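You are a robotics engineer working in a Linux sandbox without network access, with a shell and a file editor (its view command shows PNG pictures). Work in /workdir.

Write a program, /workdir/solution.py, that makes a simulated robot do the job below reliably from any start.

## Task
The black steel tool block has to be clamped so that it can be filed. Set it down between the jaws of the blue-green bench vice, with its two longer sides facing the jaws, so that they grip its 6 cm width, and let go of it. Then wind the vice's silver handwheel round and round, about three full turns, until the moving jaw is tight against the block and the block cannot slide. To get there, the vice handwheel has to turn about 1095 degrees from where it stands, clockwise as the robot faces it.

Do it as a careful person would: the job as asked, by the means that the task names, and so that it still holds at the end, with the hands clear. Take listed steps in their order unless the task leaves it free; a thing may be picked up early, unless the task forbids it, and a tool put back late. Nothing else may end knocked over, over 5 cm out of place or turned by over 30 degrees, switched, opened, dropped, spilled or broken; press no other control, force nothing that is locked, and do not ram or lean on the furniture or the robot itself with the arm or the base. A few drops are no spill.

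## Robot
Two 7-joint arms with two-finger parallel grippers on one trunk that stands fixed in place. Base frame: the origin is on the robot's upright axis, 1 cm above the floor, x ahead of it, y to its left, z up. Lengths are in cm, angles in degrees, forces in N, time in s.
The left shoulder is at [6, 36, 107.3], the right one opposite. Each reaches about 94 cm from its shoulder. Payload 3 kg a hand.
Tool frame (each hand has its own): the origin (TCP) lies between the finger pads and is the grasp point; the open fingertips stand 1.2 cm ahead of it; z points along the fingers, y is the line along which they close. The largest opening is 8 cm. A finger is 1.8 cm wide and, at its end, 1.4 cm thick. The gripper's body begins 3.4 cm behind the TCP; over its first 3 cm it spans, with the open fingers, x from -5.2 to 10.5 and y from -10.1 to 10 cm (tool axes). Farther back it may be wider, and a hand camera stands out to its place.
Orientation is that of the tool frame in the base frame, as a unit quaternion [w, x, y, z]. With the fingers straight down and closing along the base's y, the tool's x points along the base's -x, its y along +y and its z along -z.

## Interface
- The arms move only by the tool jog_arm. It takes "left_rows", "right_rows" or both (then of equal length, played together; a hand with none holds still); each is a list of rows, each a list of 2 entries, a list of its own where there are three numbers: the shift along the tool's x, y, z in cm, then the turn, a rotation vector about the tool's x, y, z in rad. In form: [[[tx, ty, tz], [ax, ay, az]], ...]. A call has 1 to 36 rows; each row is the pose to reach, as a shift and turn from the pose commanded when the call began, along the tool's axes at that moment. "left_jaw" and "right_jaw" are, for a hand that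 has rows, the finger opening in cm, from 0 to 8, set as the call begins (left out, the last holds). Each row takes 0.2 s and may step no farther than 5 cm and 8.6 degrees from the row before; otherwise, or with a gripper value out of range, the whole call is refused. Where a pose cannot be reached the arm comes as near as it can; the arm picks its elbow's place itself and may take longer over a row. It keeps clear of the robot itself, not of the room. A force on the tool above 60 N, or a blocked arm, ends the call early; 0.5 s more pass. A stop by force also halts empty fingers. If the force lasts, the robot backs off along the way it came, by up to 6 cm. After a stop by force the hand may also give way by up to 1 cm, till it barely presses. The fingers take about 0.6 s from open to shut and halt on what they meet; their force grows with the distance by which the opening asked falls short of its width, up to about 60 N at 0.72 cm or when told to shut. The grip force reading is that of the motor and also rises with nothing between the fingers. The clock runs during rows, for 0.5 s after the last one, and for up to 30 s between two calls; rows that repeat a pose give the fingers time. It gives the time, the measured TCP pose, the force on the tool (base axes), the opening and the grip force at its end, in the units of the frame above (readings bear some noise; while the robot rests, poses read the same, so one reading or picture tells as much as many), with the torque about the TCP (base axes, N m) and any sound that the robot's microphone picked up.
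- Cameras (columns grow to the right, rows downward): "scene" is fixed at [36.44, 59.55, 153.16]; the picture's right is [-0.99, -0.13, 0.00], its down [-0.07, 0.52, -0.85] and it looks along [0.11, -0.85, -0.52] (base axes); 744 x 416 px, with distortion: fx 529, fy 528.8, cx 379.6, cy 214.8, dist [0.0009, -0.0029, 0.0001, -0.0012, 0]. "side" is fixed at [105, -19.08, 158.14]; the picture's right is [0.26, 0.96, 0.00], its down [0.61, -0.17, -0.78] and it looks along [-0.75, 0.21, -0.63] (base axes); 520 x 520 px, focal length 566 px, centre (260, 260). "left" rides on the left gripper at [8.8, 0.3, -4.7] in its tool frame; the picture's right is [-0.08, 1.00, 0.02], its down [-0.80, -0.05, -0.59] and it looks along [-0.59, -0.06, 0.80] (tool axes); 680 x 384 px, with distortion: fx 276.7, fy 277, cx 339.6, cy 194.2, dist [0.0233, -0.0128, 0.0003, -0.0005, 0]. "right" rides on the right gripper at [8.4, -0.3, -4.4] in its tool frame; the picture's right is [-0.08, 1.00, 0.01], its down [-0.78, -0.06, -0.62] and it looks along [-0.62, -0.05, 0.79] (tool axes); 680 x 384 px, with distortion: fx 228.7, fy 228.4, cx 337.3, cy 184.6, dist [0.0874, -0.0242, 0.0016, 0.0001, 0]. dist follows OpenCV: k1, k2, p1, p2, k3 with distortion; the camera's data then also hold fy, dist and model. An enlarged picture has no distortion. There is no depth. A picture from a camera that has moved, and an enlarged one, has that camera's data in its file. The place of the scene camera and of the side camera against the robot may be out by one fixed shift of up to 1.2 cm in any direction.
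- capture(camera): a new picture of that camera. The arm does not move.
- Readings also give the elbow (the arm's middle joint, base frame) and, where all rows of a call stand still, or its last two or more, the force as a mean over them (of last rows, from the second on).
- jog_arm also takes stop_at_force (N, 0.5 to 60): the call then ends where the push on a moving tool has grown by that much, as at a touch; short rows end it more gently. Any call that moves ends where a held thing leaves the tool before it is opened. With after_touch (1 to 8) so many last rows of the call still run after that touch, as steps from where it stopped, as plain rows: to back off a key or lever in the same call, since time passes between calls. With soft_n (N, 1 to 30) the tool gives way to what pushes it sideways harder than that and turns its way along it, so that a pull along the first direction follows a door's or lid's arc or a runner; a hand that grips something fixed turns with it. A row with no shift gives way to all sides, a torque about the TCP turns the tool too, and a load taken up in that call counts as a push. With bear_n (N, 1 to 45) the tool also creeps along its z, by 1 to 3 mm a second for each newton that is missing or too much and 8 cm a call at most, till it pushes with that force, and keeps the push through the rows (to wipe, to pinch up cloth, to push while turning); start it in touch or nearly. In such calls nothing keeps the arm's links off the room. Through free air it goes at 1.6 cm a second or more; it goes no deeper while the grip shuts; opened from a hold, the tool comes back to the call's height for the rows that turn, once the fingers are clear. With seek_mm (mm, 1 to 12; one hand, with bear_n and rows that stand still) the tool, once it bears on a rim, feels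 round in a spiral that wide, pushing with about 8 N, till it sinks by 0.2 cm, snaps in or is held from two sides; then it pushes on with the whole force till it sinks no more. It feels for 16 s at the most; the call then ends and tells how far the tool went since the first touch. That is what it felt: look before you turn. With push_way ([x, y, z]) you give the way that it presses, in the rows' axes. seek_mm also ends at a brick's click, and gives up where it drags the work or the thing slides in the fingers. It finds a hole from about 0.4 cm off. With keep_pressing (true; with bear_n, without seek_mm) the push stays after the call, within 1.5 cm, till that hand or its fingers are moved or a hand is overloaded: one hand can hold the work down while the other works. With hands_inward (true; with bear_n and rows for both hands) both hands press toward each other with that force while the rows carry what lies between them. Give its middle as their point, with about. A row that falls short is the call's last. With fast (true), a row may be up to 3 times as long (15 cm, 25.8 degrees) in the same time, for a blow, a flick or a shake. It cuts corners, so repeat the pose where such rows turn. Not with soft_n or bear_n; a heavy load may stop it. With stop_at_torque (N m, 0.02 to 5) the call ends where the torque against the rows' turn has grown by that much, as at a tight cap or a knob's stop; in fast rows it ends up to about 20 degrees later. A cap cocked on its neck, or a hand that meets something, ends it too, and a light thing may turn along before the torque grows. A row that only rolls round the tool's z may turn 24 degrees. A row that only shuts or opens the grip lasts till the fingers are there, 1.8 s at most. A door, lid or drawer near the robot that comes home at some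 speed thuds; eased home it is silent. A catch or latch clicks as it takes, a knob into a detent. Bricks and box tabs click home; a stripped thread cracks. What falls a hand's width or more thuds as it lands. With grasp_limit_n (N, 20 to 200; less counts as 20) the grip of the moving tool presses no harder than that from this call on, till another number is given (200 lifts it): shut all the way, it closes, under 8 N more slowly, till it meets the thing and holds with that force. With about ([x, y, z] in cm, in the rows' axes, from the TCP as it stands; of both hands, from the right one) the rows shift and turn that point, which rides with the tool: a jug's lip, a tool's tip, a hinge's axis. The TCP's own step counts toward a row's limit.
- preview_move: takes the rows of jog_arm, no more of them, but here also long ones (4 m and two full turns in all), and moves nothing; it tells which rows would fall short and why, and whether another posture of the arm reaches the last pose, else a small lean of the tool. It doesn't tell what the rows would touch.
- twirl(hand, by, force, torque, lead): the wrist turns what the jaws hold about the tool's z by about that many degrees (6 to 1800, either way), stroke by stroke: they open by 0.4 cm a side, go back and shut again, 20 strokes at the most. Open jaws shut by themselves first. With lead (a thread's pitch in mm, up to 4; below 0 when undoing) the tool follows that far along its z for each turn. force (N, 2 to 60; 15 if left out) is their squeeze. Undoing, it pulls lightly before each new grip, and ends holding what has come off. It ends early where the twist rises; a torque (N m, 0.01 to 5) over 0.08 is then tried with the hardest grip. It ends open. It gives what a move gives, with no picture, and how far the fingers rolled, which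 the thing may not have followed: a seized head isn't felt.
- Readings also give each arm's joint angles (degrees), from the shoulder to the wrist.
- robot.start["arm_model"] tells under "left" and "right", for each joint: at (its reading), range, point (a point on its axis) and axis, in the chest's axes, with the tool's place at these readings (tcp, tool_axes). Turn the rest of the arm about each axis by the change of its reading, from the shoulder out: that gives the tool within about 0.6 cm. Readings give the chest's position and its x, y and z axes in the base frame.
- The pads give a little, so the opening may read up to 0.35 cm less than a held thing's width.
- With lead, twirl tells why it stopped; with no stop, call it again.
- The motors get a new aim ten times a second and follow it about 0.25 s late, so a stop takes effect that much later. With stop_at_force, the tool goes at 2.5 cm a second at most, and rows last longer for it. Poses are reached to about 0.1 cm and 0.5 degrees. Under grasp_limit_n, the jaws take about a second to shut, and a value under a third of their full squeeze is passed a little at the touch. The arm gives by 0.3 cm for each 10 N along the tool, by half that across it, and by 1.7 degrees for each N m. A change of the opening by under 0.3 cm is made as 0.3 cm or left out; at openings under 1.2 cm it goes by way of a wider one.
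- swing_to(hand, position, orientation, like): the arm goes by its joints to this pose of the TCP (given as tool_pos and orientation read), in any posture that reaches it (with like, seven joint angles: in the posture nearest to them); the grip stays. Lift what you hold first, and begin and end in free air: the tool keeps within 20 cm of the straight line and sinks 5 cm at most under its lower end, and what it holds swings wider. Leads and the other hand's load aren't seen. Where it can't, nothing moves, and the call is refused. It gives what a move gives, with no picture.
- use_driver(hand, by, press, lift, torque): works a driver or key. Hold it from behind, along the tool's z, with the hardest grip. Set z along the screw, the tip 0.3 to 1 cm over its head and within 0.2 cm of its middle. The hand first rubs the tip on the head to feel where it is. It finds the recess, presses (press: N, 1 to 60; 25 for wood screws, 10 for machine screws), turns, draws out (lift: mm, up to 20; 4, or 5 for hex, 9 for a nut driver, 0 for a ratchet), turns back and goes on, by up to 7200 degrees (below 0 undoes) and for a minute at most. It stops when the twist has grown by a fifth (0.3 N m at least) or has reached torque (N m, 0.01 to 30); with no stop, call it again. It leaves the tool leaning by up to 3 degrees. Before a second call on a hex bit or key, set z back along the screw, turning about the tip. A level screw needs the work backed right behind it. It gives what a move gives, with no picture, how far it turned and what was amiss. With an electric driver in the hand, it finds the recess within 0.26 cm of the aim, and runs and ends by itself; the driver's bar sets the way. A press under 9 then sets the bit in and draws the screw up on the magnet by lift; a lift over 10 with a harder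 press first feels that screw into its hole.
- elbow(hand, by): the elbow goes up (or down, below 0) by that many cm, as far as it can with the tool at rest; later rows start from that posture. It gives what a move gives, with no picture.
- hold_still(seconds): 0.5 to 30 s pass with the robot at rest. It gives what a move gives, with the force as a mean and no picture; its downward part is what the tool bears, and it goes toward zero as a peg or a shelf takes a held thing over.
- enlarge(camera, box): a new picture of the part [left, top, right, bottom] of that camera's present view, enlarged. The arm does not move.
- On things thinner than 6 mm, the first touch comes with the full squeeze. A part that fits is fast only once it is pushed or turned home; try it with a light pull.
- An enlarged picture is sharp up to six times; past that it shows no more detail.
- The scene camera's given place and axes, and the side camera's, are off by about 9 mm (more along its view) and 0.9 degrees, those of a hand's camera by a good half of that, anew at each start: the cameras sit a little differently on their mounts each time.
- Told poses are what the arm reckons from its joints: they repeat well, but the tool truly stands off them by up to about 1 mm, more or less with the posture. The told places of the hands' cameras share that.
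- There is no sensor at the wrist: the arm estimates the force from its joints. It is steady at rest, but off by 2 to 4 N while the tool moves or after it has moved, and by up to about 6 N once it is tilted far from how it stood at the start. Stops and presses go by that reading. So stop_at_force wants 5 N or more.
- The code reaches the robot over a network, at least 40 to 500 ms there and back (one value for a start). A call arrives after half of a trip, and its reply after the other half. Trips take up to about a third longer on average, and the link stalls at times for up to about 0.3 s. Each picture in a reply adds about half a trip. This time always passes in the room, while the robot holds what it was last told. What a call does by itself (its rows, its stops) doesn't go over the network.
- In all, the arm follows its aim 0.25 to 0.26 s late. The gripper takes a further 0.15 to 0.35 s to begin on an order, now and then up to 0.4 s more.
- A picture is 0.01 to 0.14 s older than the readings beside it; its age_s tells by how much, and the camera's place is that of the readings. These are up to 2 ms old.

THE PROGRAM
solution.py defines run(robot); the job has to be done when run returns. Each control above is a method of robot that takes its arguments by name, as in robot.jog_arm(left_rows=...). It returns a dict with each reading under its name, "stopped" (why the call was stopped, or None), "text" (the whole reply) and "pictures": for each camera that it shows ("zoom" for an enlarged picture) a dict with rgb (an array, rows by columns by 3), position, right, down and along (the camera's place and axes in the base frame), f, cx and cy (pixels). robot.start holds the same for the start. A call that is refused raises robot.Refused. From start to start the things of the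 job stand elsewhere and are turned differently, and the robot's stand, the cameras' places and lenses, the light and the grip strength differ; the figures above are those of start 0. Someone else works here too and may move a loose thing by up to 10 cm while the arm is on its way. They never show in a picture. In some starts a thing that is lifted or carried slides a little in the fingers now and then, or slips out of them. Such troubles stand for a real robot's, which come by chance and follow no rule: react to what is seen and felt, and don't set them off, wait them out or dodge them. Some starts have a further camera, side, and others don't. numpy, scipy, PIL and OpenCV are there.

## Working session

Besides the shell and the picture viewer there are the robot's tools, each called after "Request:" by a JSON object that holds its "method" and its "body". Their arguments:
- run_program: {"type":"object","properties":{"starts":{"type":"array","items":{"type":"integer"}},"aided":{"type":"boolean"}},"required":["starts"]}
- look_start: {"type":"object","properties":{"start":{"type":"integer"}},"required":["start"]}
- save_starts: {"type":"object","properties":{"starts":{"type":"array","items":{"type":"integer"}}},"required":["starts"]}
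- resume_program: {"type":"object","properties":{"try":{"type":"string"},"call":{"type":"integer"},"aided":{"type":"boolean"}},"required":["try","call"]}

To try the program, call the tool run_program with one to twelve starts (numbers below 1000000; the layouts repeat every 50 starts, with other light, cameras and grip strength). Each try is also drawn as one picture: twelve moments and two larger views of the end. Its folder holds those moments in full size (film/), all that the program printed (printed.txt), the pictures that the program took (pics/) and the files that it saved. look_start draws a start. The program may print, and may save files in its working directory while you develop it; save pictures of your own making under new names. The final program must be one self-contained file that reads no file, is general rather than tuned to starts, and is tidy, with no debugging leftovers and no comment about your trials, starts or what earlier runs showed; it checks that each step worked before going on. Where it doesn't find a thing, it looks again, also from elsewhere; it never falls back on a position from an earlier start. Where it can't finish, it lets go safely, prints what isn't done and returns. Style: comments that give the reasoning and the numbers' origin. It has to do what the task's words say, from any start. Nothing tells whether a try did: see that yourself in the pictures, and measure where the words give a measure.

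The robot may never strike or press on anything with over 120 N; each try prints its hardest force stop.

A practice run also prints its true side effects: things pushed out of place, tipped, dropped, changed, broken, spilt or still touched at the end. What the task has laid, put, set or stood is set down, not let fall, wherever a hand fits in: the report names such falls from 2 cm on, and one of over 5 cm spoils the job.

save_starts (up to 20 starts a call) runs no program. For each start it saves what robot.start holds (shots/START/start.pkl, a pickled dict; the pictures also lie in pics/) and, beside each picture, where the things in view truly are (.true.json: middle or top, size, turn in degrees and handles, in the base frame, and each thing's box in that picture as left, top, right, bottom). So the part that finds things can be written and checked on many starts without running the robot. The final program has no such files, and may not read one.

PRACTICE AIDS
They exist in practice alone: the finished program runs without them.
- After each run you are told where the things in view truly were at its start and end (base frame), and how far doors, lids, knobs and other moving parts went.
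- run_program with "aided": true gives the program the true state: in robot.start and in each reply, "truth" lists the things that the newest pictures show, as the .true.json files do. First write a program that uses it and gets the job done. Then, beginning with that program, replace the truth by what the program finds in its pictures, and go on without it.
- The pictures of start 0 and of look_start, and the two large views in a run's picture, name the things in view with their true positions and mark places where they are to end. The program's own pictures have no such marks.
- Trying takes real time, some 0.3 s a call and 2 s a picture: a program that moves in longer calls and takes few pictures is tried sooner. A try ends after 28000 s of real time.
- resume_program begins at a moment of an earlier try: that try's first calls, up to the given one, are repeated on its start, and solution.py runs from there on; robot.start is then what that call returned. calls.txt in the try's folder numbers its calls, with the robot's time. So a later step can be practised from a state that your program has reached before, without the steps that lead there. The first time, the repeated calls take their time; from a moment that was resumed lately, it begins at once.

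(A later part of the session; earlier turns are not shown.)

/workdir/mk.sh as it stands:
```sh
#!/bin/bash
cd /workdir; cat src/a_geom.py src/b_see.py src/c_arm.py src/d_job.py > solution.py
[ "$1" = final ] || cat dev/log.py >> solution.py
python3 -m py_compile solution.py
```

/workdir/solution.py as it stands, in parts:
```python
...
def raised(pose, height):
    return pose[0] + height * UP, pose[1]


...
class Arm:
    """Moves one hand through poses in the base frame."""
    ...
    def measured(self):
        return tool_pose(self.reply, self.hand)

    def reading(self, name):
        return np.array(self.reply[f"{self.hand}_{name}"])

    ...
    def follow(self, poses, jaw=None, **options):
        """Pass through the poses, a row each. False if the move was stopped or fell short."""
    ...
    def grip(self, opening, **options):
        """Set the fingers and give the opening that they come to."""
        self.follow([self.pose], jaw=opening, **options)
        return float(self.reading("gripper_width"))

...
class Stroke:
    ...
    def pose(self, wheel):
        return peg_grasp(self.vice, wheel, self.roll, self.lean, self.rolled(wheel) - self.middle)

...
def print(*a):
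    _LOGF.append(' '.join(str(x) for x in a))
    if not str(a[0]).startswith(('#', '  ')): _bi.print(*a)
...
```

Request:
{"method": "run_program", "body": {"starts": [66,57,36], "aided": true}}

```text
start 66: the program ran to its end; ended at 421 s after 334 calls; force stops 0; side effects: none; picture: runs/019_start66/film.png
truly, at the start (base frame, cm): tool block middle [75.2, 7.3, 89.3], turned -69.0 degrees; vice jaws top [73.2, -12.7, 92.0], turned -89.0 degrees; vice handwheel middle [57.7, -12.9, 94.1], turned to -0.0 degrees (shut 0.0, open 360.0); blast cabinet door middle [64.1, -62.3, 109.3], turned to 0.0 degrees (shut 0.0, open 110.0); oilstone middle [62.5, 13.2, 87.4], turned -79.0 degrees
truly, at the end (base frame, cm): tool block middle [74.2, -12.7, 95.0], turned -89.0 degrees; vice jaws top [73.2, -12.7, 92.0], turned -89.0 degrees; vice handwheel middle [57.7, -13.1, 94.1], turned to 1099.9 degrees (shut 0.0, open 360.0); vice jaw middle [69.2, -12.7, 93.7], slid to 1.88 (shut -1.5, open 2.6); oilstone middle [62.5, 13.2, 87.4], turned -79.0 degrees; wire brush middle [86.0, 15.0, 88.3], turned -92.0 degrees
truly, parts that move: vice handwheel turns from 0 (shut) to 360 (open) degrees: -0 at the start, -0 to 1100 on the way, 1099.9 at the end; blast cabinet door turns from 0 (shut) to 110 (open) degrees: 0 at the start, 0 to 0 on the way, 0 at the end; vice jaw slides from -15 (shut) to 26 (open) mm: -0 at the start, -0 to 18.8 on the way, 18.8 at the end; finishing bench right drawer slides from 0 (shut) to 381 (open) mm: 0 at the start, 0 to 0 on the way, 0 at the end; wire wheel brush turns from 0 (shut) to 360 (open) degrees: 0 at the start, 0 to 0 on the way, 0 at the end
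Looking again, since the block is not between the fingers.
Looking again, since the block is not between the fingers.
Looking again, since the block is not between the fingers.
Looking again, since the block is not between the fingers.
Looking again, since the right arm has no clear way to [ 76.   8. 102.].
Looking again, since the block is not between the fingers.
Looking again, since the peg is not between the fingers.
The block is clamped in the vice.

start 57: the program ran to its end; ended at 820 s after 858 calls; force stops 0; side effects: none; picture: runs/019_start57/film.png
truly, at the start (base frame, cm): tool block middle [43.2, -42.6, 93.8], turned -30.0 degrees; vice jaws top [35.0, -66.3, 96.6], turned -139.0 degrees; vice handwheel middle [24.3, -54.0, 98.8], turned to -0.0 degrees (shut 0.0, open 360.0); vice jaw middle [30.9, -61.6, 98.4], slid to -0.0 (shut -1.6, open 2.7)
truly, at the end (base frame, cm): tool block middle [35.5, -67.1, 99.8], turned 41.0 degrees; vice jaws top [35.0, -66.3, 96.6], turned -139.0 degrees; vice handwheel middle [24.2, -54.1, 98.8], turned to 1100.1 degrees (shut 0.0, open 360.0); vice jaw middle [32.2, -63.1, 98.4], slid to 1.96 (shut -1.6, open 2.7); wire brush middle [59.8, -55.4, 92.8], turned -173.0 degrees; oilstone middle [59.5, -40.2, 91.8], turned -147.0 degrees
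truly, parts that move: vice handwheel turns from 0 (shut) to 360 (open) degrees: -0 at the start, -0 to 1101 on the way, 1100.1 at the end; vice jaw slides from -16 (shut) to 27 (open) mm: -0 at the start, -0 to 19.7 on the way, 19.6 at the end; finishing bench right drawer slides from 0 (shut) to 399 (open) mm: 0 at the start, 0 to 0 on the way, 0 at the end
Looking again, since the peg is not between the fingers.
Looking again, since the hand was stopped while it tightened.
Looking again, since the hand was stopped on its way to the peg.
The block is clamped in the vice.

start 36: the program ran to its end; ended at 294 s after 214 calls; force stops 0; side effects: none; picture: runs/019_start36/film.png
truly, at the start (base frame, cm): tool block middle [58.3, 2.1, 84.5], turned 26.0 degrees; vice jaws top [67.8, -8.0, 87.0], turned -89.0 degrees; vice handwheel middle [53.2, -8.2, 89.0], turned to 0.0 degrees (shut 0.0, open 360.0); blast cabinet door middle [59.1, -54.6, 103.3], turned to 0.0 degrees (shut 0.0, open 110.0); vice jaw middle [62.2, -8.1, 88.6], slid to 0.0 (shut -1.4, open 2.4); oilstone middle [64.6, 28.6, 82.7], turned -99.0 degrees; wire wheel brush middle [84.7, 40.4, 97.0], turned to 0.0 degrees (shut 0.0, open 360.0); wire brush middle [79.0, 22.1, 83.5], turned -126.0 degrees
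truly, at the end (base frame, cm): tool block middle [68.7, -8.0, 89.9], turned 91.0 degrees; vice jaws top [67.8, -8.0, 87.0], turned -89.0 degrees; vice handwheel middle [53.2, -8.4, 89.0], turned to 1101.2 degrees (shut 0.0, open 360.0); vice jaw middle [64.0, -8.1, 88.6], slid to 1.77 (shut -1.4, open 2.4); rusty hub middle [90.0, 0.8, 84.2], turned -179.0 degrees; wire brush middle [79.0, 22.1, 83.5], turned -126.0 degrees; blast cabinet door middle [59.1, -54.6, 103.3], turned to 0.0 degrees (shut 0.0, open 110.0); rusty hub middle [91.1, 10.4, 84.2], turned 57.0 degrees; to blast tray middle [91.3, 10.4, 82.8], turned -95.0 degrees
truly, parts that move: vice handwheel turns from 0 (shut) to 360 (open) degrees: 0 at the start, 0 to 1101.2 on the way, 1101.2 at the end; blast cabinet door turns from 0 (shut) to 110 (open) degrees: 0 at the start, 0 to 0 on the way, 0 at the end; vice jaw slides from -14 (shut) to 24 (open) mm: 0 at the start, 0 to 17.7 on the way, 17.7 at the end; wire wheel brush turns from 0 (shut) to 360 (open) degrees: 0 at the start, 0 to 0 on the way, 0 at the end; finishing bench right drawer slides from 0 (shut) to 358 (open) mm: 0 at the start, 0 to 0 on the way, 0 at the end
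Looking again, since the block is not between the fingers.
The block is clamped in the vice.
```

```bash
cd /workdir && for s in 66 36 57; do grep "RG\|approach_wheel \[\|Looking" runs/019_start$s/log.txt | sed 's/true-est: //; s/RG est//' | cut -c1-150 | head -11; done; grep -c preview runs/019_start57/log.txt
```

```text
Looking again, since the block is not between the fingers.
Looking again, since the block is not between the fingers.
Looking again, since the block is not between the fingers.
Looking again, since the block is not between the fingers.
Looking again, since the right arm has no clear way to [ 76.   8. 102.].
Looking again, since the block is not between the fingers.
    approach_wheel ['left', 0, 45]
   -0 (360) open 0.3 grip 0.5 Fend [-1. -0.  0.] Fgrip [-1. -0. -1.] w 2.04
   35 (35) open -1.2 grip -0.1 Fend [-5.  6. -0.] Fgrip [ 0. -0.  0.] w 2.02
   107 (107) open 1.3 grip 1.3 Fend [-0.  1.  8.] Fgrip [ 0. -1. -0.] w 2.04
   150 (150) open 3.0 grip -0.6 Fend [-1. -5.  8.] Fgrip [-0. -0.  0.] w 2.02
Looking again, since the block is not between the fingers.
    approach_wheel ['left', 0, 45]
   0 (0) open -0.2 grip 0.1 Fend [-1. -0. -1.] Fgrip [-0.  0.  0.] w 1.93
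   31 (31) open -0.4 grip 1.3 Fend [-1.  9.  3.] Fgrip [ 0. -1. -0.] w 1.89
   100 (100) open 5.2 grip 5.3 Fend [ 3. -2. 15.] Fgrip [-0.  2.  0.] w 1.91
   145 (145) open 5.8 grip -0.1 Fend [ 4. -6. 17.] Fgrip [ 0. -0.  1.] w 1.89
   210 (210) open -0.1 grip -0.1 Fend [  1. -11.   0.] Fgrip [0. 1. 0.] w 1.91
   285 (285) open 2.4 grip 2.3 Fend [ -1.  -1. -18.] Fgrip [ 2. -4. -0.] w 1.93
   329 (329) open 2.5 grip 0.1 Fend [ -4.   5. -18.] Fgrip [-2.  2.  1.] w 1.91
   388 (28) open -0.2 grip 0.3 Fend [-1. 12.  3.] Fgrip [-0. -0.  0.] w 1.91
   463 (103) open 3.4 grip 3.5 Fend [ 2. -0. 17.] Fgrip [0. 2. 1.] w 1.91
    approach_wheel ['left', -120, 45]
   -0 (120) open 0.4 grip 1.6 Fend [3. 4. 1.] Fgrip [-3.  4.  7.] w 2.13
   31 (151) open 4.0 grip 4.6 Fend [-6. 12.  9.] Fgrip [ 1. -1.  3.] w 2.13
   92 (212) open 2.4 grip 4.2 Fend [-4. 10. 10.] Fgrip [0. 3. 3.] w 2.13
   165 (285) open -2.4 grip -2.9 Fend [-1. -9. 11.] Fgrip [-4.  3.  5.] w 2.09
   211 (331) open -5.8 grip -6.0 Fend [  6. -14.   2.] Fgrip [-1. -0.  3.] w 2.13
   261 (21) open -3.5 grip -4.2 Fend [  5.  -4. -16.] Fgrip [-2.  1.  1.] w 2.13
   349 (109) open -10.1 grip -9.1 Fend [-1. 12.  5.] Fgrip [-3.  6.  6.] w 2.13
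   392 (152) open -1.4 grip 1.6 Fend [-3.  5. 14.] Fgrip [2. 1. 3.] w 2.13
   451 (211) open 3.2 grip 3.7 Fend [-3.  8.  8.] Fgrip [-1.  4.  1.] w 2.09
   525 (285) open -2.8 grip -3.0 Fend [  3. -15.  10.] Fgrip [-2. -0.  5.] w 2.09
452
```

```bash
cd /workdir && grep "grip<pick_up\|<carry [lr] \|Looking\|plan_carry" runs/019_start66/log.txt | cut -c1-175; grep "grip<pick_up\|<carry [lr] \|Looking" runs/019_start36/log.txt | cut -c1-175 | head -4; grep -B8 "since the peg" runs/019_start66/log.txt | cut -c1-260; grep RG runs/019_start66/log.txt | sed 's/true-est: //; s/RG est//' | cut -c1-40 | tr '\n' '|'
```

```text
    plan_carry ['right', 2, -12, True]
#19 t39.0 grip<pick_up r n1 p[75.32, 7.35, 91.4] F[-1.2, 2.1, 3.5] w3.42/30.8 q[24, 56, 13, 60, -10, 54, -8]
#20 t40.3 move<carry r n7 p[75.31, 7.34, 97.78] F[-2.5, 1.5, -0.3] w0.0/24.2 q[24, 52, 14, 57, -9, 60, -8] stopped in row 5 (right hand): the held thing left the tool; the com
Looking again, since the block is not between the fingers.
    plan_carry ['right', 5, 15, True]
#34 t57.4 grip<pick_up r n1 p[75.1, 7.31, 91.38] F[-2.7, -2.2, 0.8] w3.42/30.8 q[20, 57, 23, 60, -34, 56, -130]
#35 t58.9 move<carry r n7 p[75.11, 7.29, 97.71] F[-1.3, -0.7, -0.5] w2.41/0.2 q[20, 53, 24, 58, -32, 62, -132] stopped in row 5 (right hand): the held thing left the tool; the
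Looking again, since the block is not between the fingers.
    plan_carry ['right', 1, 15, False]
#49 t72.5 grip<pick_up r n1 p[75.18, 7.44, 91.35] F[-0.7, -1.5, 3.5] w3.42/31.3 q[21, 57, 23, 60, -33, 57, -130]
#50 t74.1 move<carry r n7 p[75.16, 7.42, 98.81] F[-0.6, 0.1, 1.0] w0.0/23.2 q[21, 53, 24, 56, -31, 64, -132] stopped in row 6 (right hand): the held thing left the tool; the c
Looking again, since the block is not between the fingers.
    plan_carry ['right', 6, 15, True]
#64 t88.3 grip<pick_up r n1 p[75.31, 7.55, 91.44] F[-1.7, -0.1, 0.4] w3.42/31.1 q[11, 59, 34, 63, -31, 52, -181]
#65 t89.8 move<carry r n7 p[75.3, 7.51, 99.02] F[-1.1, 1.3, -0.8] w0.0/24.1 q[11, 54, 36, 60, -29, 59, -182] stopped in row 6 (right hand): the held thing left the tool; the c
Looking again, since the block is not between the fingers.
    plan_carry ['right', 3, 30, False]
Looking again, since the right arm has no clear way to [ 76.   8. 102.].
    plan_carry ['left', 1, 15, False]
#119 t131.8 grip<pick_up l n1 p[75.62, 7.53, 91.42] F[-0.8, 0.6, 1.6] w3.42/30.9 q[12, 40, 14, 88, -22, 40, -144]
#120 t133.3 move<carry l n7 p[75.57, 7.55, 98.59] F[-0.2, 0.9, 1.0] w0.0/24.0 q[12, 35, 14, 86, -18, 47, -147] stopped in row 5 (left hand): the held thing left the tool; the 
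Looking again, since the block is not between the fingers.
    plan_carry ['left', 5, 30, True]
#134 t146.8 grip<pick_up l n1 p[75.68, 7.49, 91.5] F[0.1, 0.7, 1.7] w3.42/31.4 q[18, 37, 4, 97, -37, 21, -127]
#135 t148.8 move<carry l n7 p[75.69, 7.52, 101.71] F[0.4, 1.6, -9.9] w3.42/31.2 q[14, 28, 10, 97, -31, 31, -135]
#137 t150.7 travel<carry l n6 p[73.1, -1.37, 101.78] F[-0.5, 0.6, -10.5] w3.42/30.7 q[12, 31, 20, 94, -28, 28, -154]
#139 t152.8 travel<carry l n7 p[73.27, -12.62, 101.7] F[-0.5, 2.1, -9.7] w3.42/31.0 q[25, 43, 16, 73, -29, 38, -148]
#141 t153.8 move<carry l n1 p[73.28, -12.73, 101.71] F[-0.1, 1.7, -9.9] w3.42/31.1 q[25, 44, 16, 73, -30, 38, -148]
#142 t156.0 move<carry l n8 p[73.21, -12.73, 97.9] F[-0.5, 1.3, -9.5] w3.42/31.0 q[26, 46, 15, 75, -31, 34, -146]
#143 t158.5 move<carry l n12 p[73.18, -12.65, 97.22] F[-0.2, 0.5, -7.7] w3.42/30.5 q[26, 46, 15, 75, -31, 34, -146] stopped in row 9 (left hand): the force on the tool changed
Looking again, since the peg is not between the fingers.
#19 t40.4 grip<pick_up r n1 p[58.31, 2.14, 86.79] F[-1.8, 0.1, 3.3] w3.2/50.2 q[72, 43, -39, 98, 19, 56, 114]
#20 t41.9 move<carry r n7 p[58.34, 2.11, 92.81] F[-0.9, 0.9, 0.2] w0.0/38.2 q[73, 37, -41, 97, 16, 61, 115] stopped in row 5 (right hand): the held thing left the tool; the co
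Looking again, since the block is not between the fingers.
#34 t59.7 grip<pick_up r n1 p[58.31, 2.28, 86.83] F[1.1, 0.7, 2.1] w3.2/50.6 q[50, 37, -12, 96, -5, 58, -47]
#250 t348.8 move<press_on l n1 p[54.49, -14.01, 97.4] F[-4.0, 33.8, -0.1] w2.04/18.2 q[72, 26, -24, 108, -55, 31, 98]
#251 t349.6 move<press_on l n1 p[54.49, -14.19, 97.4] F[-4.3, 37.0, 0.1] w2.07/19.6 q[72, 26, -24, 108, -55, 31, 98]
#252 t351.1 move<press_on l n1 p[54.51, -14.27, 97.41] F[-4.2, 41.4, 3.1] w2.16/19.3 q[72, 26, -24, 108, -55, 31, 98]
#253 t351.9 move<press_on l n1 p[54.52, -14.29, 97.41] F[-4.0, 43.3, 3.5] w2.18/20.8 q[72, 26, -24, 108, -55, 31, 98]
#254 t353.5 move<press_on l n1 p[54.5, -14.49, 97.39] F[-2.8, 43.1, 2.9] w2.55/20.4 q[72, 27, -24, 107, -55, 32, 98]
#255 t355.0 move<leave_wheel l n2 p[54.51, -14.23, 97.38] F[-5.0, 10.5, 3.8] w2.04/18.0 q[72, 26, -24, 108, -55, 31, 98]
#256 t356.6 grip<leave_wheel l n1 p[54.5, -14.23, 97.38] F[0.3, 0.4, 1.7] w4.54/0.1 q[72, 26, -24, 108, -55, 31, 98]
#257 t358.4 move<leave_wheel l n6 p[54.54, -14.41, 102.96] F[0.9, 1.2, 0.2] w4.54/0.0 q[71, 21, -23, 107, -52, 36, 92]
Looking again, since the peg is not between the fingers.
   -0 (360) open 0.3 grip 0.5 Fend [-1. |   35 (35) open -1.2 grip -0.1 Fend [-5.|   107 (107) open 1.3 grip 1.3 Fend [-0.|   150 (150) open 3.0 grip -0.6 Fend [-1|   213 (213) open 0.5 grip 0.1 Fend [ 2.|   289 (289) open 2.3 grip 2.5 Fend [-1.|   334 (334) open 3.6 grip 0.3 Fend [ -0|   396 (36) open -1.6 grip -0.0 Fend [-4|   468 (108) open -0.6 grip -0.6 Fend [ |   511 (151) open 2.1 grip 0.4 Fend [ 0.|   573 (213) open -0.2 grip 0.4 Fend [ 2|   648 (288) open 2.7 grip 2.5 Fend [-2.|   693 (333) open 5.5 grip 0.7 Fend [ -0|   753 (33) open -0.9 grip 0.8 Fend [-4.|   827 (107) open 1.6 grip 1.5 Fend [ 0.|   872 (152) open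 2.3 grip 0.2 Fend [-2.|   933 (213) open -0.2 grip -0.0 Fend [ |   1008 (288) open 3.9 grip 3.6 Fend [-2|   1053 (333) open 4.2 grip -0.9 Fend [ |   19 (349) open 1079.9 grip 1079.8 Fend|
```

```bash
cd /workdir && sed -n 17,23p runs/019_start66/calls.txt | cut -c1-150; ./mk.sh final; cat >> solution.py <<'EOF'

def run(robot):
    def jog(rows, **k):
        r = robot.jog_arm(right_rows=[[[0, 0, z], [0, 0, 0]] for z in rows], **k)
        return r
    def show(r): print(r['right_tool_pos'][2], r['right_force'], r['right_gripper_width'], r['right_gripper_force'], r['stopped'])
    jog([0], right_jaw=5); jog([-0.6]); show(jog([0], right_jaw=0))
    for k in range(9):
        r = jog([0.2, 0.2, 0.2]); show(r)
        if r['right_force'][2] > 45: break
EOF
```

```text
17 37.6 s jog_arm
18 37.6 s capture
19 39.0 s jog_arm
20 40.3 s jog_arm
21 41.7 s jog_arm
22 43.1 s jog_arm
23 43.2 s capture
```

Request:
{"method": "resume_program", "body": {"try": "019_start66", "call": 19, "aided": true}}

```text
start 66: the program ran to its end; ended at 54 s after 12 calls; force stops 0; side effects: tool block is still touched; picture: runs/020_start66/film.png
truly, at the start (base frame, cm): tool block middle [75.2, 7.3, 89.3], turned -69.0 degrees; vice jaws top [73.2, -12.7, 92.0], turned -89.0 degrees; vice handwheel middle [57.7, -12.9, 94.1], turned to -0.0 degrees (shut 0.0, open 360.0); blast cabinet door middle [64.1, -62.3, 109.3], turned to 0.0 degrees (shut 0.0, open 110.0); oilstone middle [62.5, 13.2, 87.4], turned -79.0 degrees
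truly, at the end (base frame, cm): tool block middle [75.7, 7.6, 89.3], turned -69.0 degrees; vice jaws top [73.2, -12.7, 92.0], turned -89.0 degrees; vice handwheel middle [57.7, -12.9, 94.1], turned to -0.0 degrees (shut 0.0, open 360.0); wire brush middle [86.0, 15.0, 88.3], turned -92.0 degrees; oilstone middle [62.5, 13.2, 87.4], turned -79.0 degrees; finishing bench right drawer middle [80.6, 6.9, 73.4], slid to 0.0 (shut 0.0, open 38.1); vice jaw middle [67.3, -12.8, 93.7], slid to -0.0 (shut -1.5, open 2.6); rusty hub middle [98.3, 7.6, 88.9], turned 66.0 degrees; to blast tray middle [98.5, 7.6, 87.5], turned -85.0 degrees; rusty hub middle [97.5, 17.8, 88.9], turned -175.0 degrees; rusty hub middle [98.9, -2.7, 88.9], turned -170.0 degrees; wire wheel brush middle [91.0, 38.9, 102.6], turned to 0.0 degrees (shut 0.0, open 360.0); shop rag middle [115.5, 5.8, 86.3], its own corners [[122.7, -4.7, 86.3], [123.1, 15.6, 86.3], [108.8, 16.1, 86.3], [108.5, -4.1, 86.3]], 100% lying open; burred hub middle [64.4, 46.4, 88.9], turned 111.0 degrees
truly, parts that move: vice handwheel turns from 0 (shut) to 360 (open) degrees: -0 at the start, -0 to -0 on the way, -0 at the end; blast cabinet door turns from 0 (shut) to 110 (open) degrees: 0 at the start, 0 to 0 on the way, 0 at the end; vice jaw slides from -15 (shut) to 26 (open) mm: -0 at the start, -0 to -0 on the way, -0 at the end; finishing bench right drawer slides from 0 (shut) to 381 (open) mm: 0 at the start, 0 to 0 on the way, 0 at the end; wire wheel brush turns from 0 (shut) to 360 (open) degrees: 0 at the start, 0 to 0 on the way, 0 at the end
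91.96 [-1.5, 1.5, 1.5] 3.39 31.2 None
91.96 [-1.0, 1.3, 4.6] 3.39 30.9 None
91.96 [-2.4, 0.8, 7.9] 3.39 31.0 None
91.97 [-2.7, 0.9, 10.2] 3.39 31.4 None
91.96 [-3.0, 0.2, 13.7] 3.39 31.0 None
91.97 [-3.2, 0.8, 15.0] 3.39 31.0 None
91.97 [-1.5, 0.9, 18.4] 3.39 30.8 None
91.94 [-2.8, 0.5, 20.8] 3.39 30.6 None
91.94 [-3.3, -0.1, 22.5] 3.39 30.6 None
91.95 [-1.4, 2.8, 24.9] 3.42 31.3 None
```

```bash
cd /workdir && ./mk.sh final; cat >> solution.py <<'EOF'

def run(robot):
    arm = Arm.__new__(Arm); arm.robot, arm.hand, arm.reply = robot, 'right', robot.start; arm.pose = home = arm.measured
    for step in (0.4, 1.45, 0.4, 1.45, 0.4, 1.45):
        arm.follow([raised(home, h) for h in np.arange(step, 10.2, step)])
        print(step, round(arm.measured[0][2] - home[0][2], 1), arm.reading('force'), arm.reading('gripper_width'), (arm.reply['stopped'] or '')[:60], 'thud' in arm.reply['text'])
        held = arm.reading('gripper_width') > 3
        if not held: arm.grip(6.5)
        arm.follow([raised(home, h) for h in np.linspace(arm.pose[0][2] - home[0][2], 0, 12)], stop_at_force=15)
        arm.grip(6); arm.follow([home]); arm.grip(0)
    arm.grip(6)
EOF
```

```text
(no output)
```

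Request:
{"method": "resume_program", "body": {"try": "019_start66", "call": 19, "aided": true}}

```text
start 66: the program ran to its end; ended at 105 s after 35 calls; force stops 0; side effects: the hand isn't clear of tool block; picture: runs/021_start66/film.png
truly, at the start (base frame, cm): tool block middle [75.2, 7.3, 89.3], turned -69.0 degrees; vice jaws top [73.2, -12.7, 92.0], turned -89.0 degrees; vice handwheel middle [57.7, -12.9, 94.1], turned to -0.0 degrees (shut 0.0, open 360.0); blast cabinet door middle [64.1, -62.3, 109.3], turned to 0.0 degrees (shut 0.0, open 110.0); oilstone middle [62.5, 13.2, 87.4], turned -79.0 degrees
truly, at the end (base frame, cm): tool block middle [75.2, 7.2, 89.3], turned -70.0 degrees; vice jaws top [73.2, -12.7, 92.0], turned -89.0 degrees; vice handwheel middle [57.7, -12.9, 94.1], turned to -0.0 degrees (shut 0.0, open 360.0); wire brush middle [86.0, 15.0, 88.3], turned -92.0 degrees; oilstone middle [62.5, 13.2, 87.4], turned -79.0 degrees; finishing bench right drawer middle [80.6, 6.9, 73.4], slid to 0.0 (shut 0.0, open 38.1); vice jaw middle [67.3, -12.8, 93.7], slid to -0.0 (shut -1.5, open 2.6); rusty hub middle [98.3, 7.6, 88.9], turned 66.0 degrees; to blast tray middle [98.5, 7.6, 87.5], turned -85.0 degrees; rusty hub middle [97.5, 17.8, 88.9], turned -175.0 degrees; rusty hub middle [98.9, -2.7, 88.9], turned -170.0 degrees; wire wheel brush middle [91.0, 38.9, 102.6], turned to 0.0 degrees (shut 0.0, open 360.0); shop rag middle [115.5, 5.8, 86.3], its own corners [[122.7, -4.7, 86.3], [123.1, 15.6, 86.3], [108.8, 16.1, 86.3], [108.5, -4.1, 86.3]], 100% lying open; burred hub middle [64.4, 46.4, 88.9], turned 111.0 degrees
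truly, parts that move: vice handwheel turns from 0 (shut) to 360 (open) degrees: -0 at the start, -0 to -0 on the way, -0 at the end; blast cabinet door turns from 0 (shut) to 110 (open) degrees: 0 at the start, 0 to 0 on the way, 0 at the end; finishing bench right drawer slides from 0 (shut) to 381 (open) mm: 0 at the start, 0 to 0 on the way, 0 at the end; vice jaw slides from -15 (shut) to 26 (open) mm: -0 at the start, -0 to -0 on the way, -0 at the end; wire wheel brush turns from 0 (shut) to 360 (open) degrees: 0 at the start, 0 to 0 on the way, 0 at the end
0.4 5.1 [-2.3 -0.5  0.2] 0.0 stopped in row 13 (right hand): the held thing left the tool False
1.45 9.5 [-2.2 -0.2 -0.4] 0.0 stopped in row 7 (right hand): the held thing left the tool; False
0.4 6.4 [-3.1  0.1  1.3] 0.0 stopped in row 16 (right hand): the held thing left the tool False
1.45 10.1 [-1.2  0.2 -9.9] 3.47  False
0.4 4.1 [-2.7 -0.7 -0.7] 0.0 stopped in row 11 (right hand): the held thing left the tool False
1.45 10.1 [-2.8  0.  -9.5] 3.42  False
```

```bash
cd /workdir && cat > dev/brief.py <<'EOF'
import re,sys
L=open(f'/workdir/runs/{sys.argv[1]}/log.txt').read().split('\n')
i=[k for k,l in enumerate(L) if (sys.argv[2] if len(sys.argv)>2 else 'plan_') in l][0]
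last=None;n=0
for l in L[i:]:
    l=re.sub(r' stops so far: \d+','',l); l=re.sub(r'; the commanded pose.*','',l)
    if any(x in l for x in('fit_vice','fit_block','spot_block','capture','grip<','RG est','np.True_','let_go','leave_wheel')) and 'stopped' not in l: continue
    if 'survey' in l and 'preview' not in l and len(l)<140: continue
    if 'preview' in l:
        key=l.split()[2]
        if key==last: n+=1; continue
        last=key; l=re.sub(r'row \d+(, \d+)+','rows',l)
    else:
        last=None
        if ('press_on' in l or 'sweep' in l or 'grip_peg' in l) and l.startswith('#') and len(l)<135: continue
    if n: print('   ...',n,'more'); n=0
    print(l[:230].replace('can_follow<',''))
EOF
python3 dev/brief.py 019_start57 plan_winding; grep -B6 "since the peg" runs/019_start57/log.txt | head -3 | cut -c1-200
```

```text
    plan_winding [['left', -90, 45], ['left', -60, 45], ['left', -120, 45], ['left', -30, 60]]
#32 t67.2 travel<park<take_over r n9 p[29.33, -59.35, 127.26] F[-1.9, 2.2, 1.2] w6.16/0.0 q[-33, -40, -8, 125, -5, 94, 6]
    read_wheel_and_jaw [34.906, -66.42, 90.605, -49.223, 1.075, -0.422, -0.029]
#42 preview travel<approach_wheel left hand would fall short: rows (row 18: the arm would meet the other arm; short by 2.3 cm and 0.0 degrees; another posture of the arm reaches the last pose)
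   ... 53 more
#97 t136.2 travel<approach_wheel l n24 p[29.49, -44.73, 96.33] F[-0.1, 3.7, 1.6] w4.48/0.1 q[41, 62, 38, 82, 139, 59, -70]
    approach_wheel ['left', -120, 45]
#99 t142.2 move l n24 p[21.93, -51.39, 102.11] F[3.7, 3.4, 1.4] w4.48/0.0 q[52, 64, 41, 69, 145, 49, -74]
Looking again, since the peg is not between the fingers.
    plan_winding [['left', -90, 45], ['left', -60, 45], ['left', -30, 60], ['left', -60, 60]]
#196 t325.0 travel<park<take_over r n2 p[29.31, -59.33, 127.29] F[1.2, 1.6, 1.0] w6.16/0.0 q[-32, -40, -8, 125, -5, 94, 6]
    read_wheel_and_jaw [34.904, -66.414, 90.6, -49.204, 1.074, 14.114, 1.728]
#206 preview travel<approach_wheel left hand would fall short: rows (row 18: the arm would meet the other arm; short by 3.5 cm and 0.0 degrees; another posture of the arm reaches the last pose)
   ... 129 more
#337 t401.6 travel<approach_wheel l n24 p[29.29, -44.98, 95.85] F[0.7, 2.9, 3.0] w4.45/0.1 q[41, 63, 40, 81, 138, 58, -71]
    approach_wheel ['left', -120, 45]
#339 t407.7 move l n25 p[21.19, -51.99, 102.04] F[0.2, 2.5, 1.9] w4.45/0.0 q[52, 65, 42, 66, 145, 48, -75]
#475 t551.0 move<press_on l n1 p[21.0, -52.22, 102.31] F[25.1, 26.8, 6.4] w2.13/23.0 q[45, 76, 62, 64, 134, 40, -86] left hand out of reach, approached as far as the arm can: row 1 (row 1: the arm would meet the other arm; short b
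Looking again, since the hand was stopped while it tightened.
    plan_winding [['left', -90, 45], ['left', -60, 45], ['left', -30, 60], ['left', -60, 60]]
#480 t560.2 travel<park<take_over r n2 p[29.31, -59.33, 127.29] F[0.3, 3.2, 2.2] w6.16/0.0 q[-32, -40, -8, 125, -5, 94, 6]
    read_wheel_and_jaw [34.901, -66.419, 90.625, -49.211, 1.074, 20.483, 1.741]
#490 preview travel<approach_wheel left hand would fall short: rows (row 17: joint 2, 7 at its end (1 is at the shoulder); short by 0.6 cm and 6.0 degrees; no clear posture reaches the last pose from here)
   ... 99 more
#591 t627.3 travel<approach_wheel l n22 p[27.1, -45.6, 95.56] F[-1.1, 3.4, 2.7] w4.45/0.0 q[54, 62, 20, 75, 131, 72, -55]
    approach_wheel ['left', -120, 60]
#593 t632.7 move l n26 p[21.21, -50.46, 99.95] F[1.3, 3.9, 3.8] w4.45/0.7 q[60, 63, 23, 67, 134, 63, -56] stopped in row 21 (left hand): the force on the tool changed by as much as was asked
Looking again, since the hand was stopped on its way to the peg.
    plan_winding [['right', -120, 60], ['left', -90, 45], ['left', -60, 45], ['left', -90, 60]]
#598 t643.7 travel<park<take_over l n20 p[44.85, 13.55, 127.02] F[-0.1, 1.4, -0.1] w4.45/0.0 q[23, -19, 5, 110, 2, 89, -2]
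    read_wheel_and_jaw [34.903, -66.406, 90.579, -49.244, 1.073, 20.283, 1.79]
#608 preview travel<approach_wheel right hand would fall short: rows (row 21: joint 4 at its end (1 is at the shoulder); short by 0.6 cm and 0.0 degrees; no clear posture reaches the last pose from here; it does with th
   ... 23 more
#633 t680.9 travel<park<take_over r n5 p[29.25, -59.26, 127.32] F[-2.2, 3.0, 1.1] w7.94/0.1 q[-38, -40, -5, 125, -3, 94, 3]
    read_wheel_and_jaw [34.905, -66.402, 90.576, -49.223, 1.074, 20.053, 1.799]
#643 preview travel<approach_wheel left hand would fall short: rows (row 18: the arm would meet the other arm; short by 3.8 cm and 0.0 degrees; another posture of the arm reaches the last pose)
   ... 143 more
#788 t773.0 travel<approach_wheel l n22 p[28.84, -44.73, 95.66] F[-0.2, 2.8, 2.3] w4.45/0.0 q[24, 99, 83, 74, 73, 36, -62]
    approach_wheel ['left', -120, 60]
#790 t779.3 move l n26 p[20.49, -51.87, 101.99] F[-0.3, 3.1, 1.8] w4.45/0.1 q[43, 85, 72, 60, 95, 39, -65]
    press_on [21.05, np.False_]
    read_wheel_and_jaw [34.905, -66.4, 90.575, -49.215, 1.074, 18.451, 1.762]
The block is clamped in the vice.

#189 t314.0 move<press_on l n1 p[21.02, -52.25, 102.88] F[19.7, 24.6, 1.6] w2.09/26.4 q[45, 76, 62, 63, 134, 39, -86]
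#190 t315.0 move<press_on l n1 p[20.73, -52.55, 102.94] F[19.0, 19.6, 3.5] w2.01/26.0 q[46, 76, 62, 62, 133, 39, -86]
#191 t316.4 move<press_on l n1 p[19.82, -53.04, 103.37] F[9.1, 11.4, 12.3] w0.0/21.1 q[48, 74, 58, 62, 136, 40, -83]
```

```bash
cd /workdir && grep "^#59[0-7] \|^#78[89] \|^#790 " runs/019_start57/log.txt | cut -c1-200; grep -n " 627\.\| 632\." runs/019_start57/calls.txt; cat > solution.py <<'EOF'
def run(robot):
    print('\n'.join(l for l in robot.start['text'].split('\n') if not l.startswith(('right_', 'chest'))))
    r = robot.jog_arm(left_rows=[[[0, 0, 0], [0, 0, 0]]] * 5)
    print('\n'.join(l for l in r['text'].split('\n') if not l.startswith(('right_', 'chest'))))
EOF
```

```text
#591 t627.3 travel<approach_wheel l n22 p[27.1, -45.6, 95.56] F[-1.1, 3.4, 2.7] w4.45/0.0 q[54, 62, 20, 75, 131, 72, -55]
#593 t632.7 move l n26 p[21.21, -50.46, 99.95] F[1.3, 3.9, 3.8] w4.45/0.7 q[60, 63, 23, 67, 134, 63, -56] stopped in row 21 (left hand): the force on the tool changed by as much as was asked; the comm
#594 t633.8 move<leave_wheel l n1 p[21.21, -50.49, 99.95] F[2.5, 5.8, 4.2] w4.45/0.9 q[60, 63, 23, 67, 134, 63, -56]
#595 t634.8 grip<leave_wheel l n1 p[21.21, -50.49, 99.95] F[2.4, 5.9, 4.1] w4.45/0.6 q[60, 63, 23, 67, 134, 63, -56]
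#596 t637.8 move<leave_wheel l n11 p[28.02, -44.64, 94.73] F[-1.5, 1.3, 1.1] w4.45/0.1 q[52, 63, 22, 76, 129, 73, -55]
#788 t773.0 travel<approach_wheel l n22 p[28.84, -44.73, 95.66] F[-0.2, 2.8, 2.3] w4.45/0.0 q[24, 99, 83, 74, 73, 36, -62]
#790 t779.3 move l n26 p[20.49, -51.87, 101.99] F[-0.3, 3.1, 1.8] w4.45/0.1 q[43, 85, 72, 60, 95, 39, -65]
631:631 627.3 s jog_arm
632:632 627.6 s preview_move
633:633 632.7 s jog_arm
```

Request:
{"method": "resume_program", "body": {"try": "019_start57", "call": 631, "aided": true}}

```text
start 57: the program ran to its end; ended at 629 s after 1 calls; force stops 0; side effects: none; picture: runs/022_start57/film.png
truly, at the start (base frame, cm): tool block middle [43.2, -42.6, 93.8], turned -30.0 degrees; vice jaws top [35.0, -66.3, 96.6], turned -139.0 degrees; vice handwheel middle [24.3, -54.0, 98.8], turned to -0.0 degrees (shut 0.0, open 360.0); vice jaw middle [30.9, -61.6, 98.4], slid to -0.0 (shut -1.6, open 2.7)
truly, at the end (base frame, cm): tool block middle [35.5, -67.1, 99.8], turned 41.0 degrees; vice jaws top [35.0, -66.3, 96.6], turned -139.0 degrees; vice handwheel middle [24.2, -54.1, 98.8], turned to 1101.0 degrees (shut 0.0, open 360.0); vice jaw middle [32.2, -63.1, 98.4], slid to 1.97 (shut -1.6, open 2.7); wire brush middle [59.8, -55.4, 92.8], turned -173.0 degrees; oilstone middle [59.5, -40.2, 91.8], turned -147.0 degrees; finishing bench right drawer middle [55.6, -59.1, 77.2], slid to 0.0 (shut 0.0, open 39.9)
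truly, parts that move: vice handwheel turns from 0 (shut) to 360 (open) degrees: -0 at the start, -0 to 1101 on the way, 1101 at the end; vice jaw slides from -16 (shut) to 27 (open) mm: -0 at the start, -0 to 19.7 on the way, 19.7 at the end; finishing bench right drawer slides from 0 (shut) to 399 (open) mm: 0 at the start, 0 to 0 on the way, 0 at the end
t: 627.3
left_tool_pos: [27.1, -45.6, 95.54]
left_orientation: [0.237, -0.003, -0.537, 0.81]
left_force: [-1.1, 3.4, 2.7]
left_moment: [0.15, -0.06, 0.13]
left_gripper_width: 4.45
left_gripper_force: 0.0
left_joint angles: [54.0, 62.3, 20.2, 75.2, 131.1, 72.1, -54.8]
left_elbow: [22.29, 8.8, 115.1]
left joints allow a turn about the tool's z of: [170.0, -180.0]
t: 629.1
left_tool_pos: [27.11, -45.6, 95.51]
left_orientation: [0.237, -0.004, -0.537, 0.809]
left_force: [-0.9, 3.3, 3.0]
left_mean force: [-0.94, 3.35, 2.89]
left_moment: [0.16, -0.1, 0.11]
left_gripper_width: 4.45
left_gripper_force: 0.2
left_joint angles: [54.0, 62.3, 20.2, 75.2, 131.1, 72.1, -54.8]
left_elbow: [22.29, 8.8, 115.1]
left joints allow a turn about the tool's z of: [170.0, -180.0]
```

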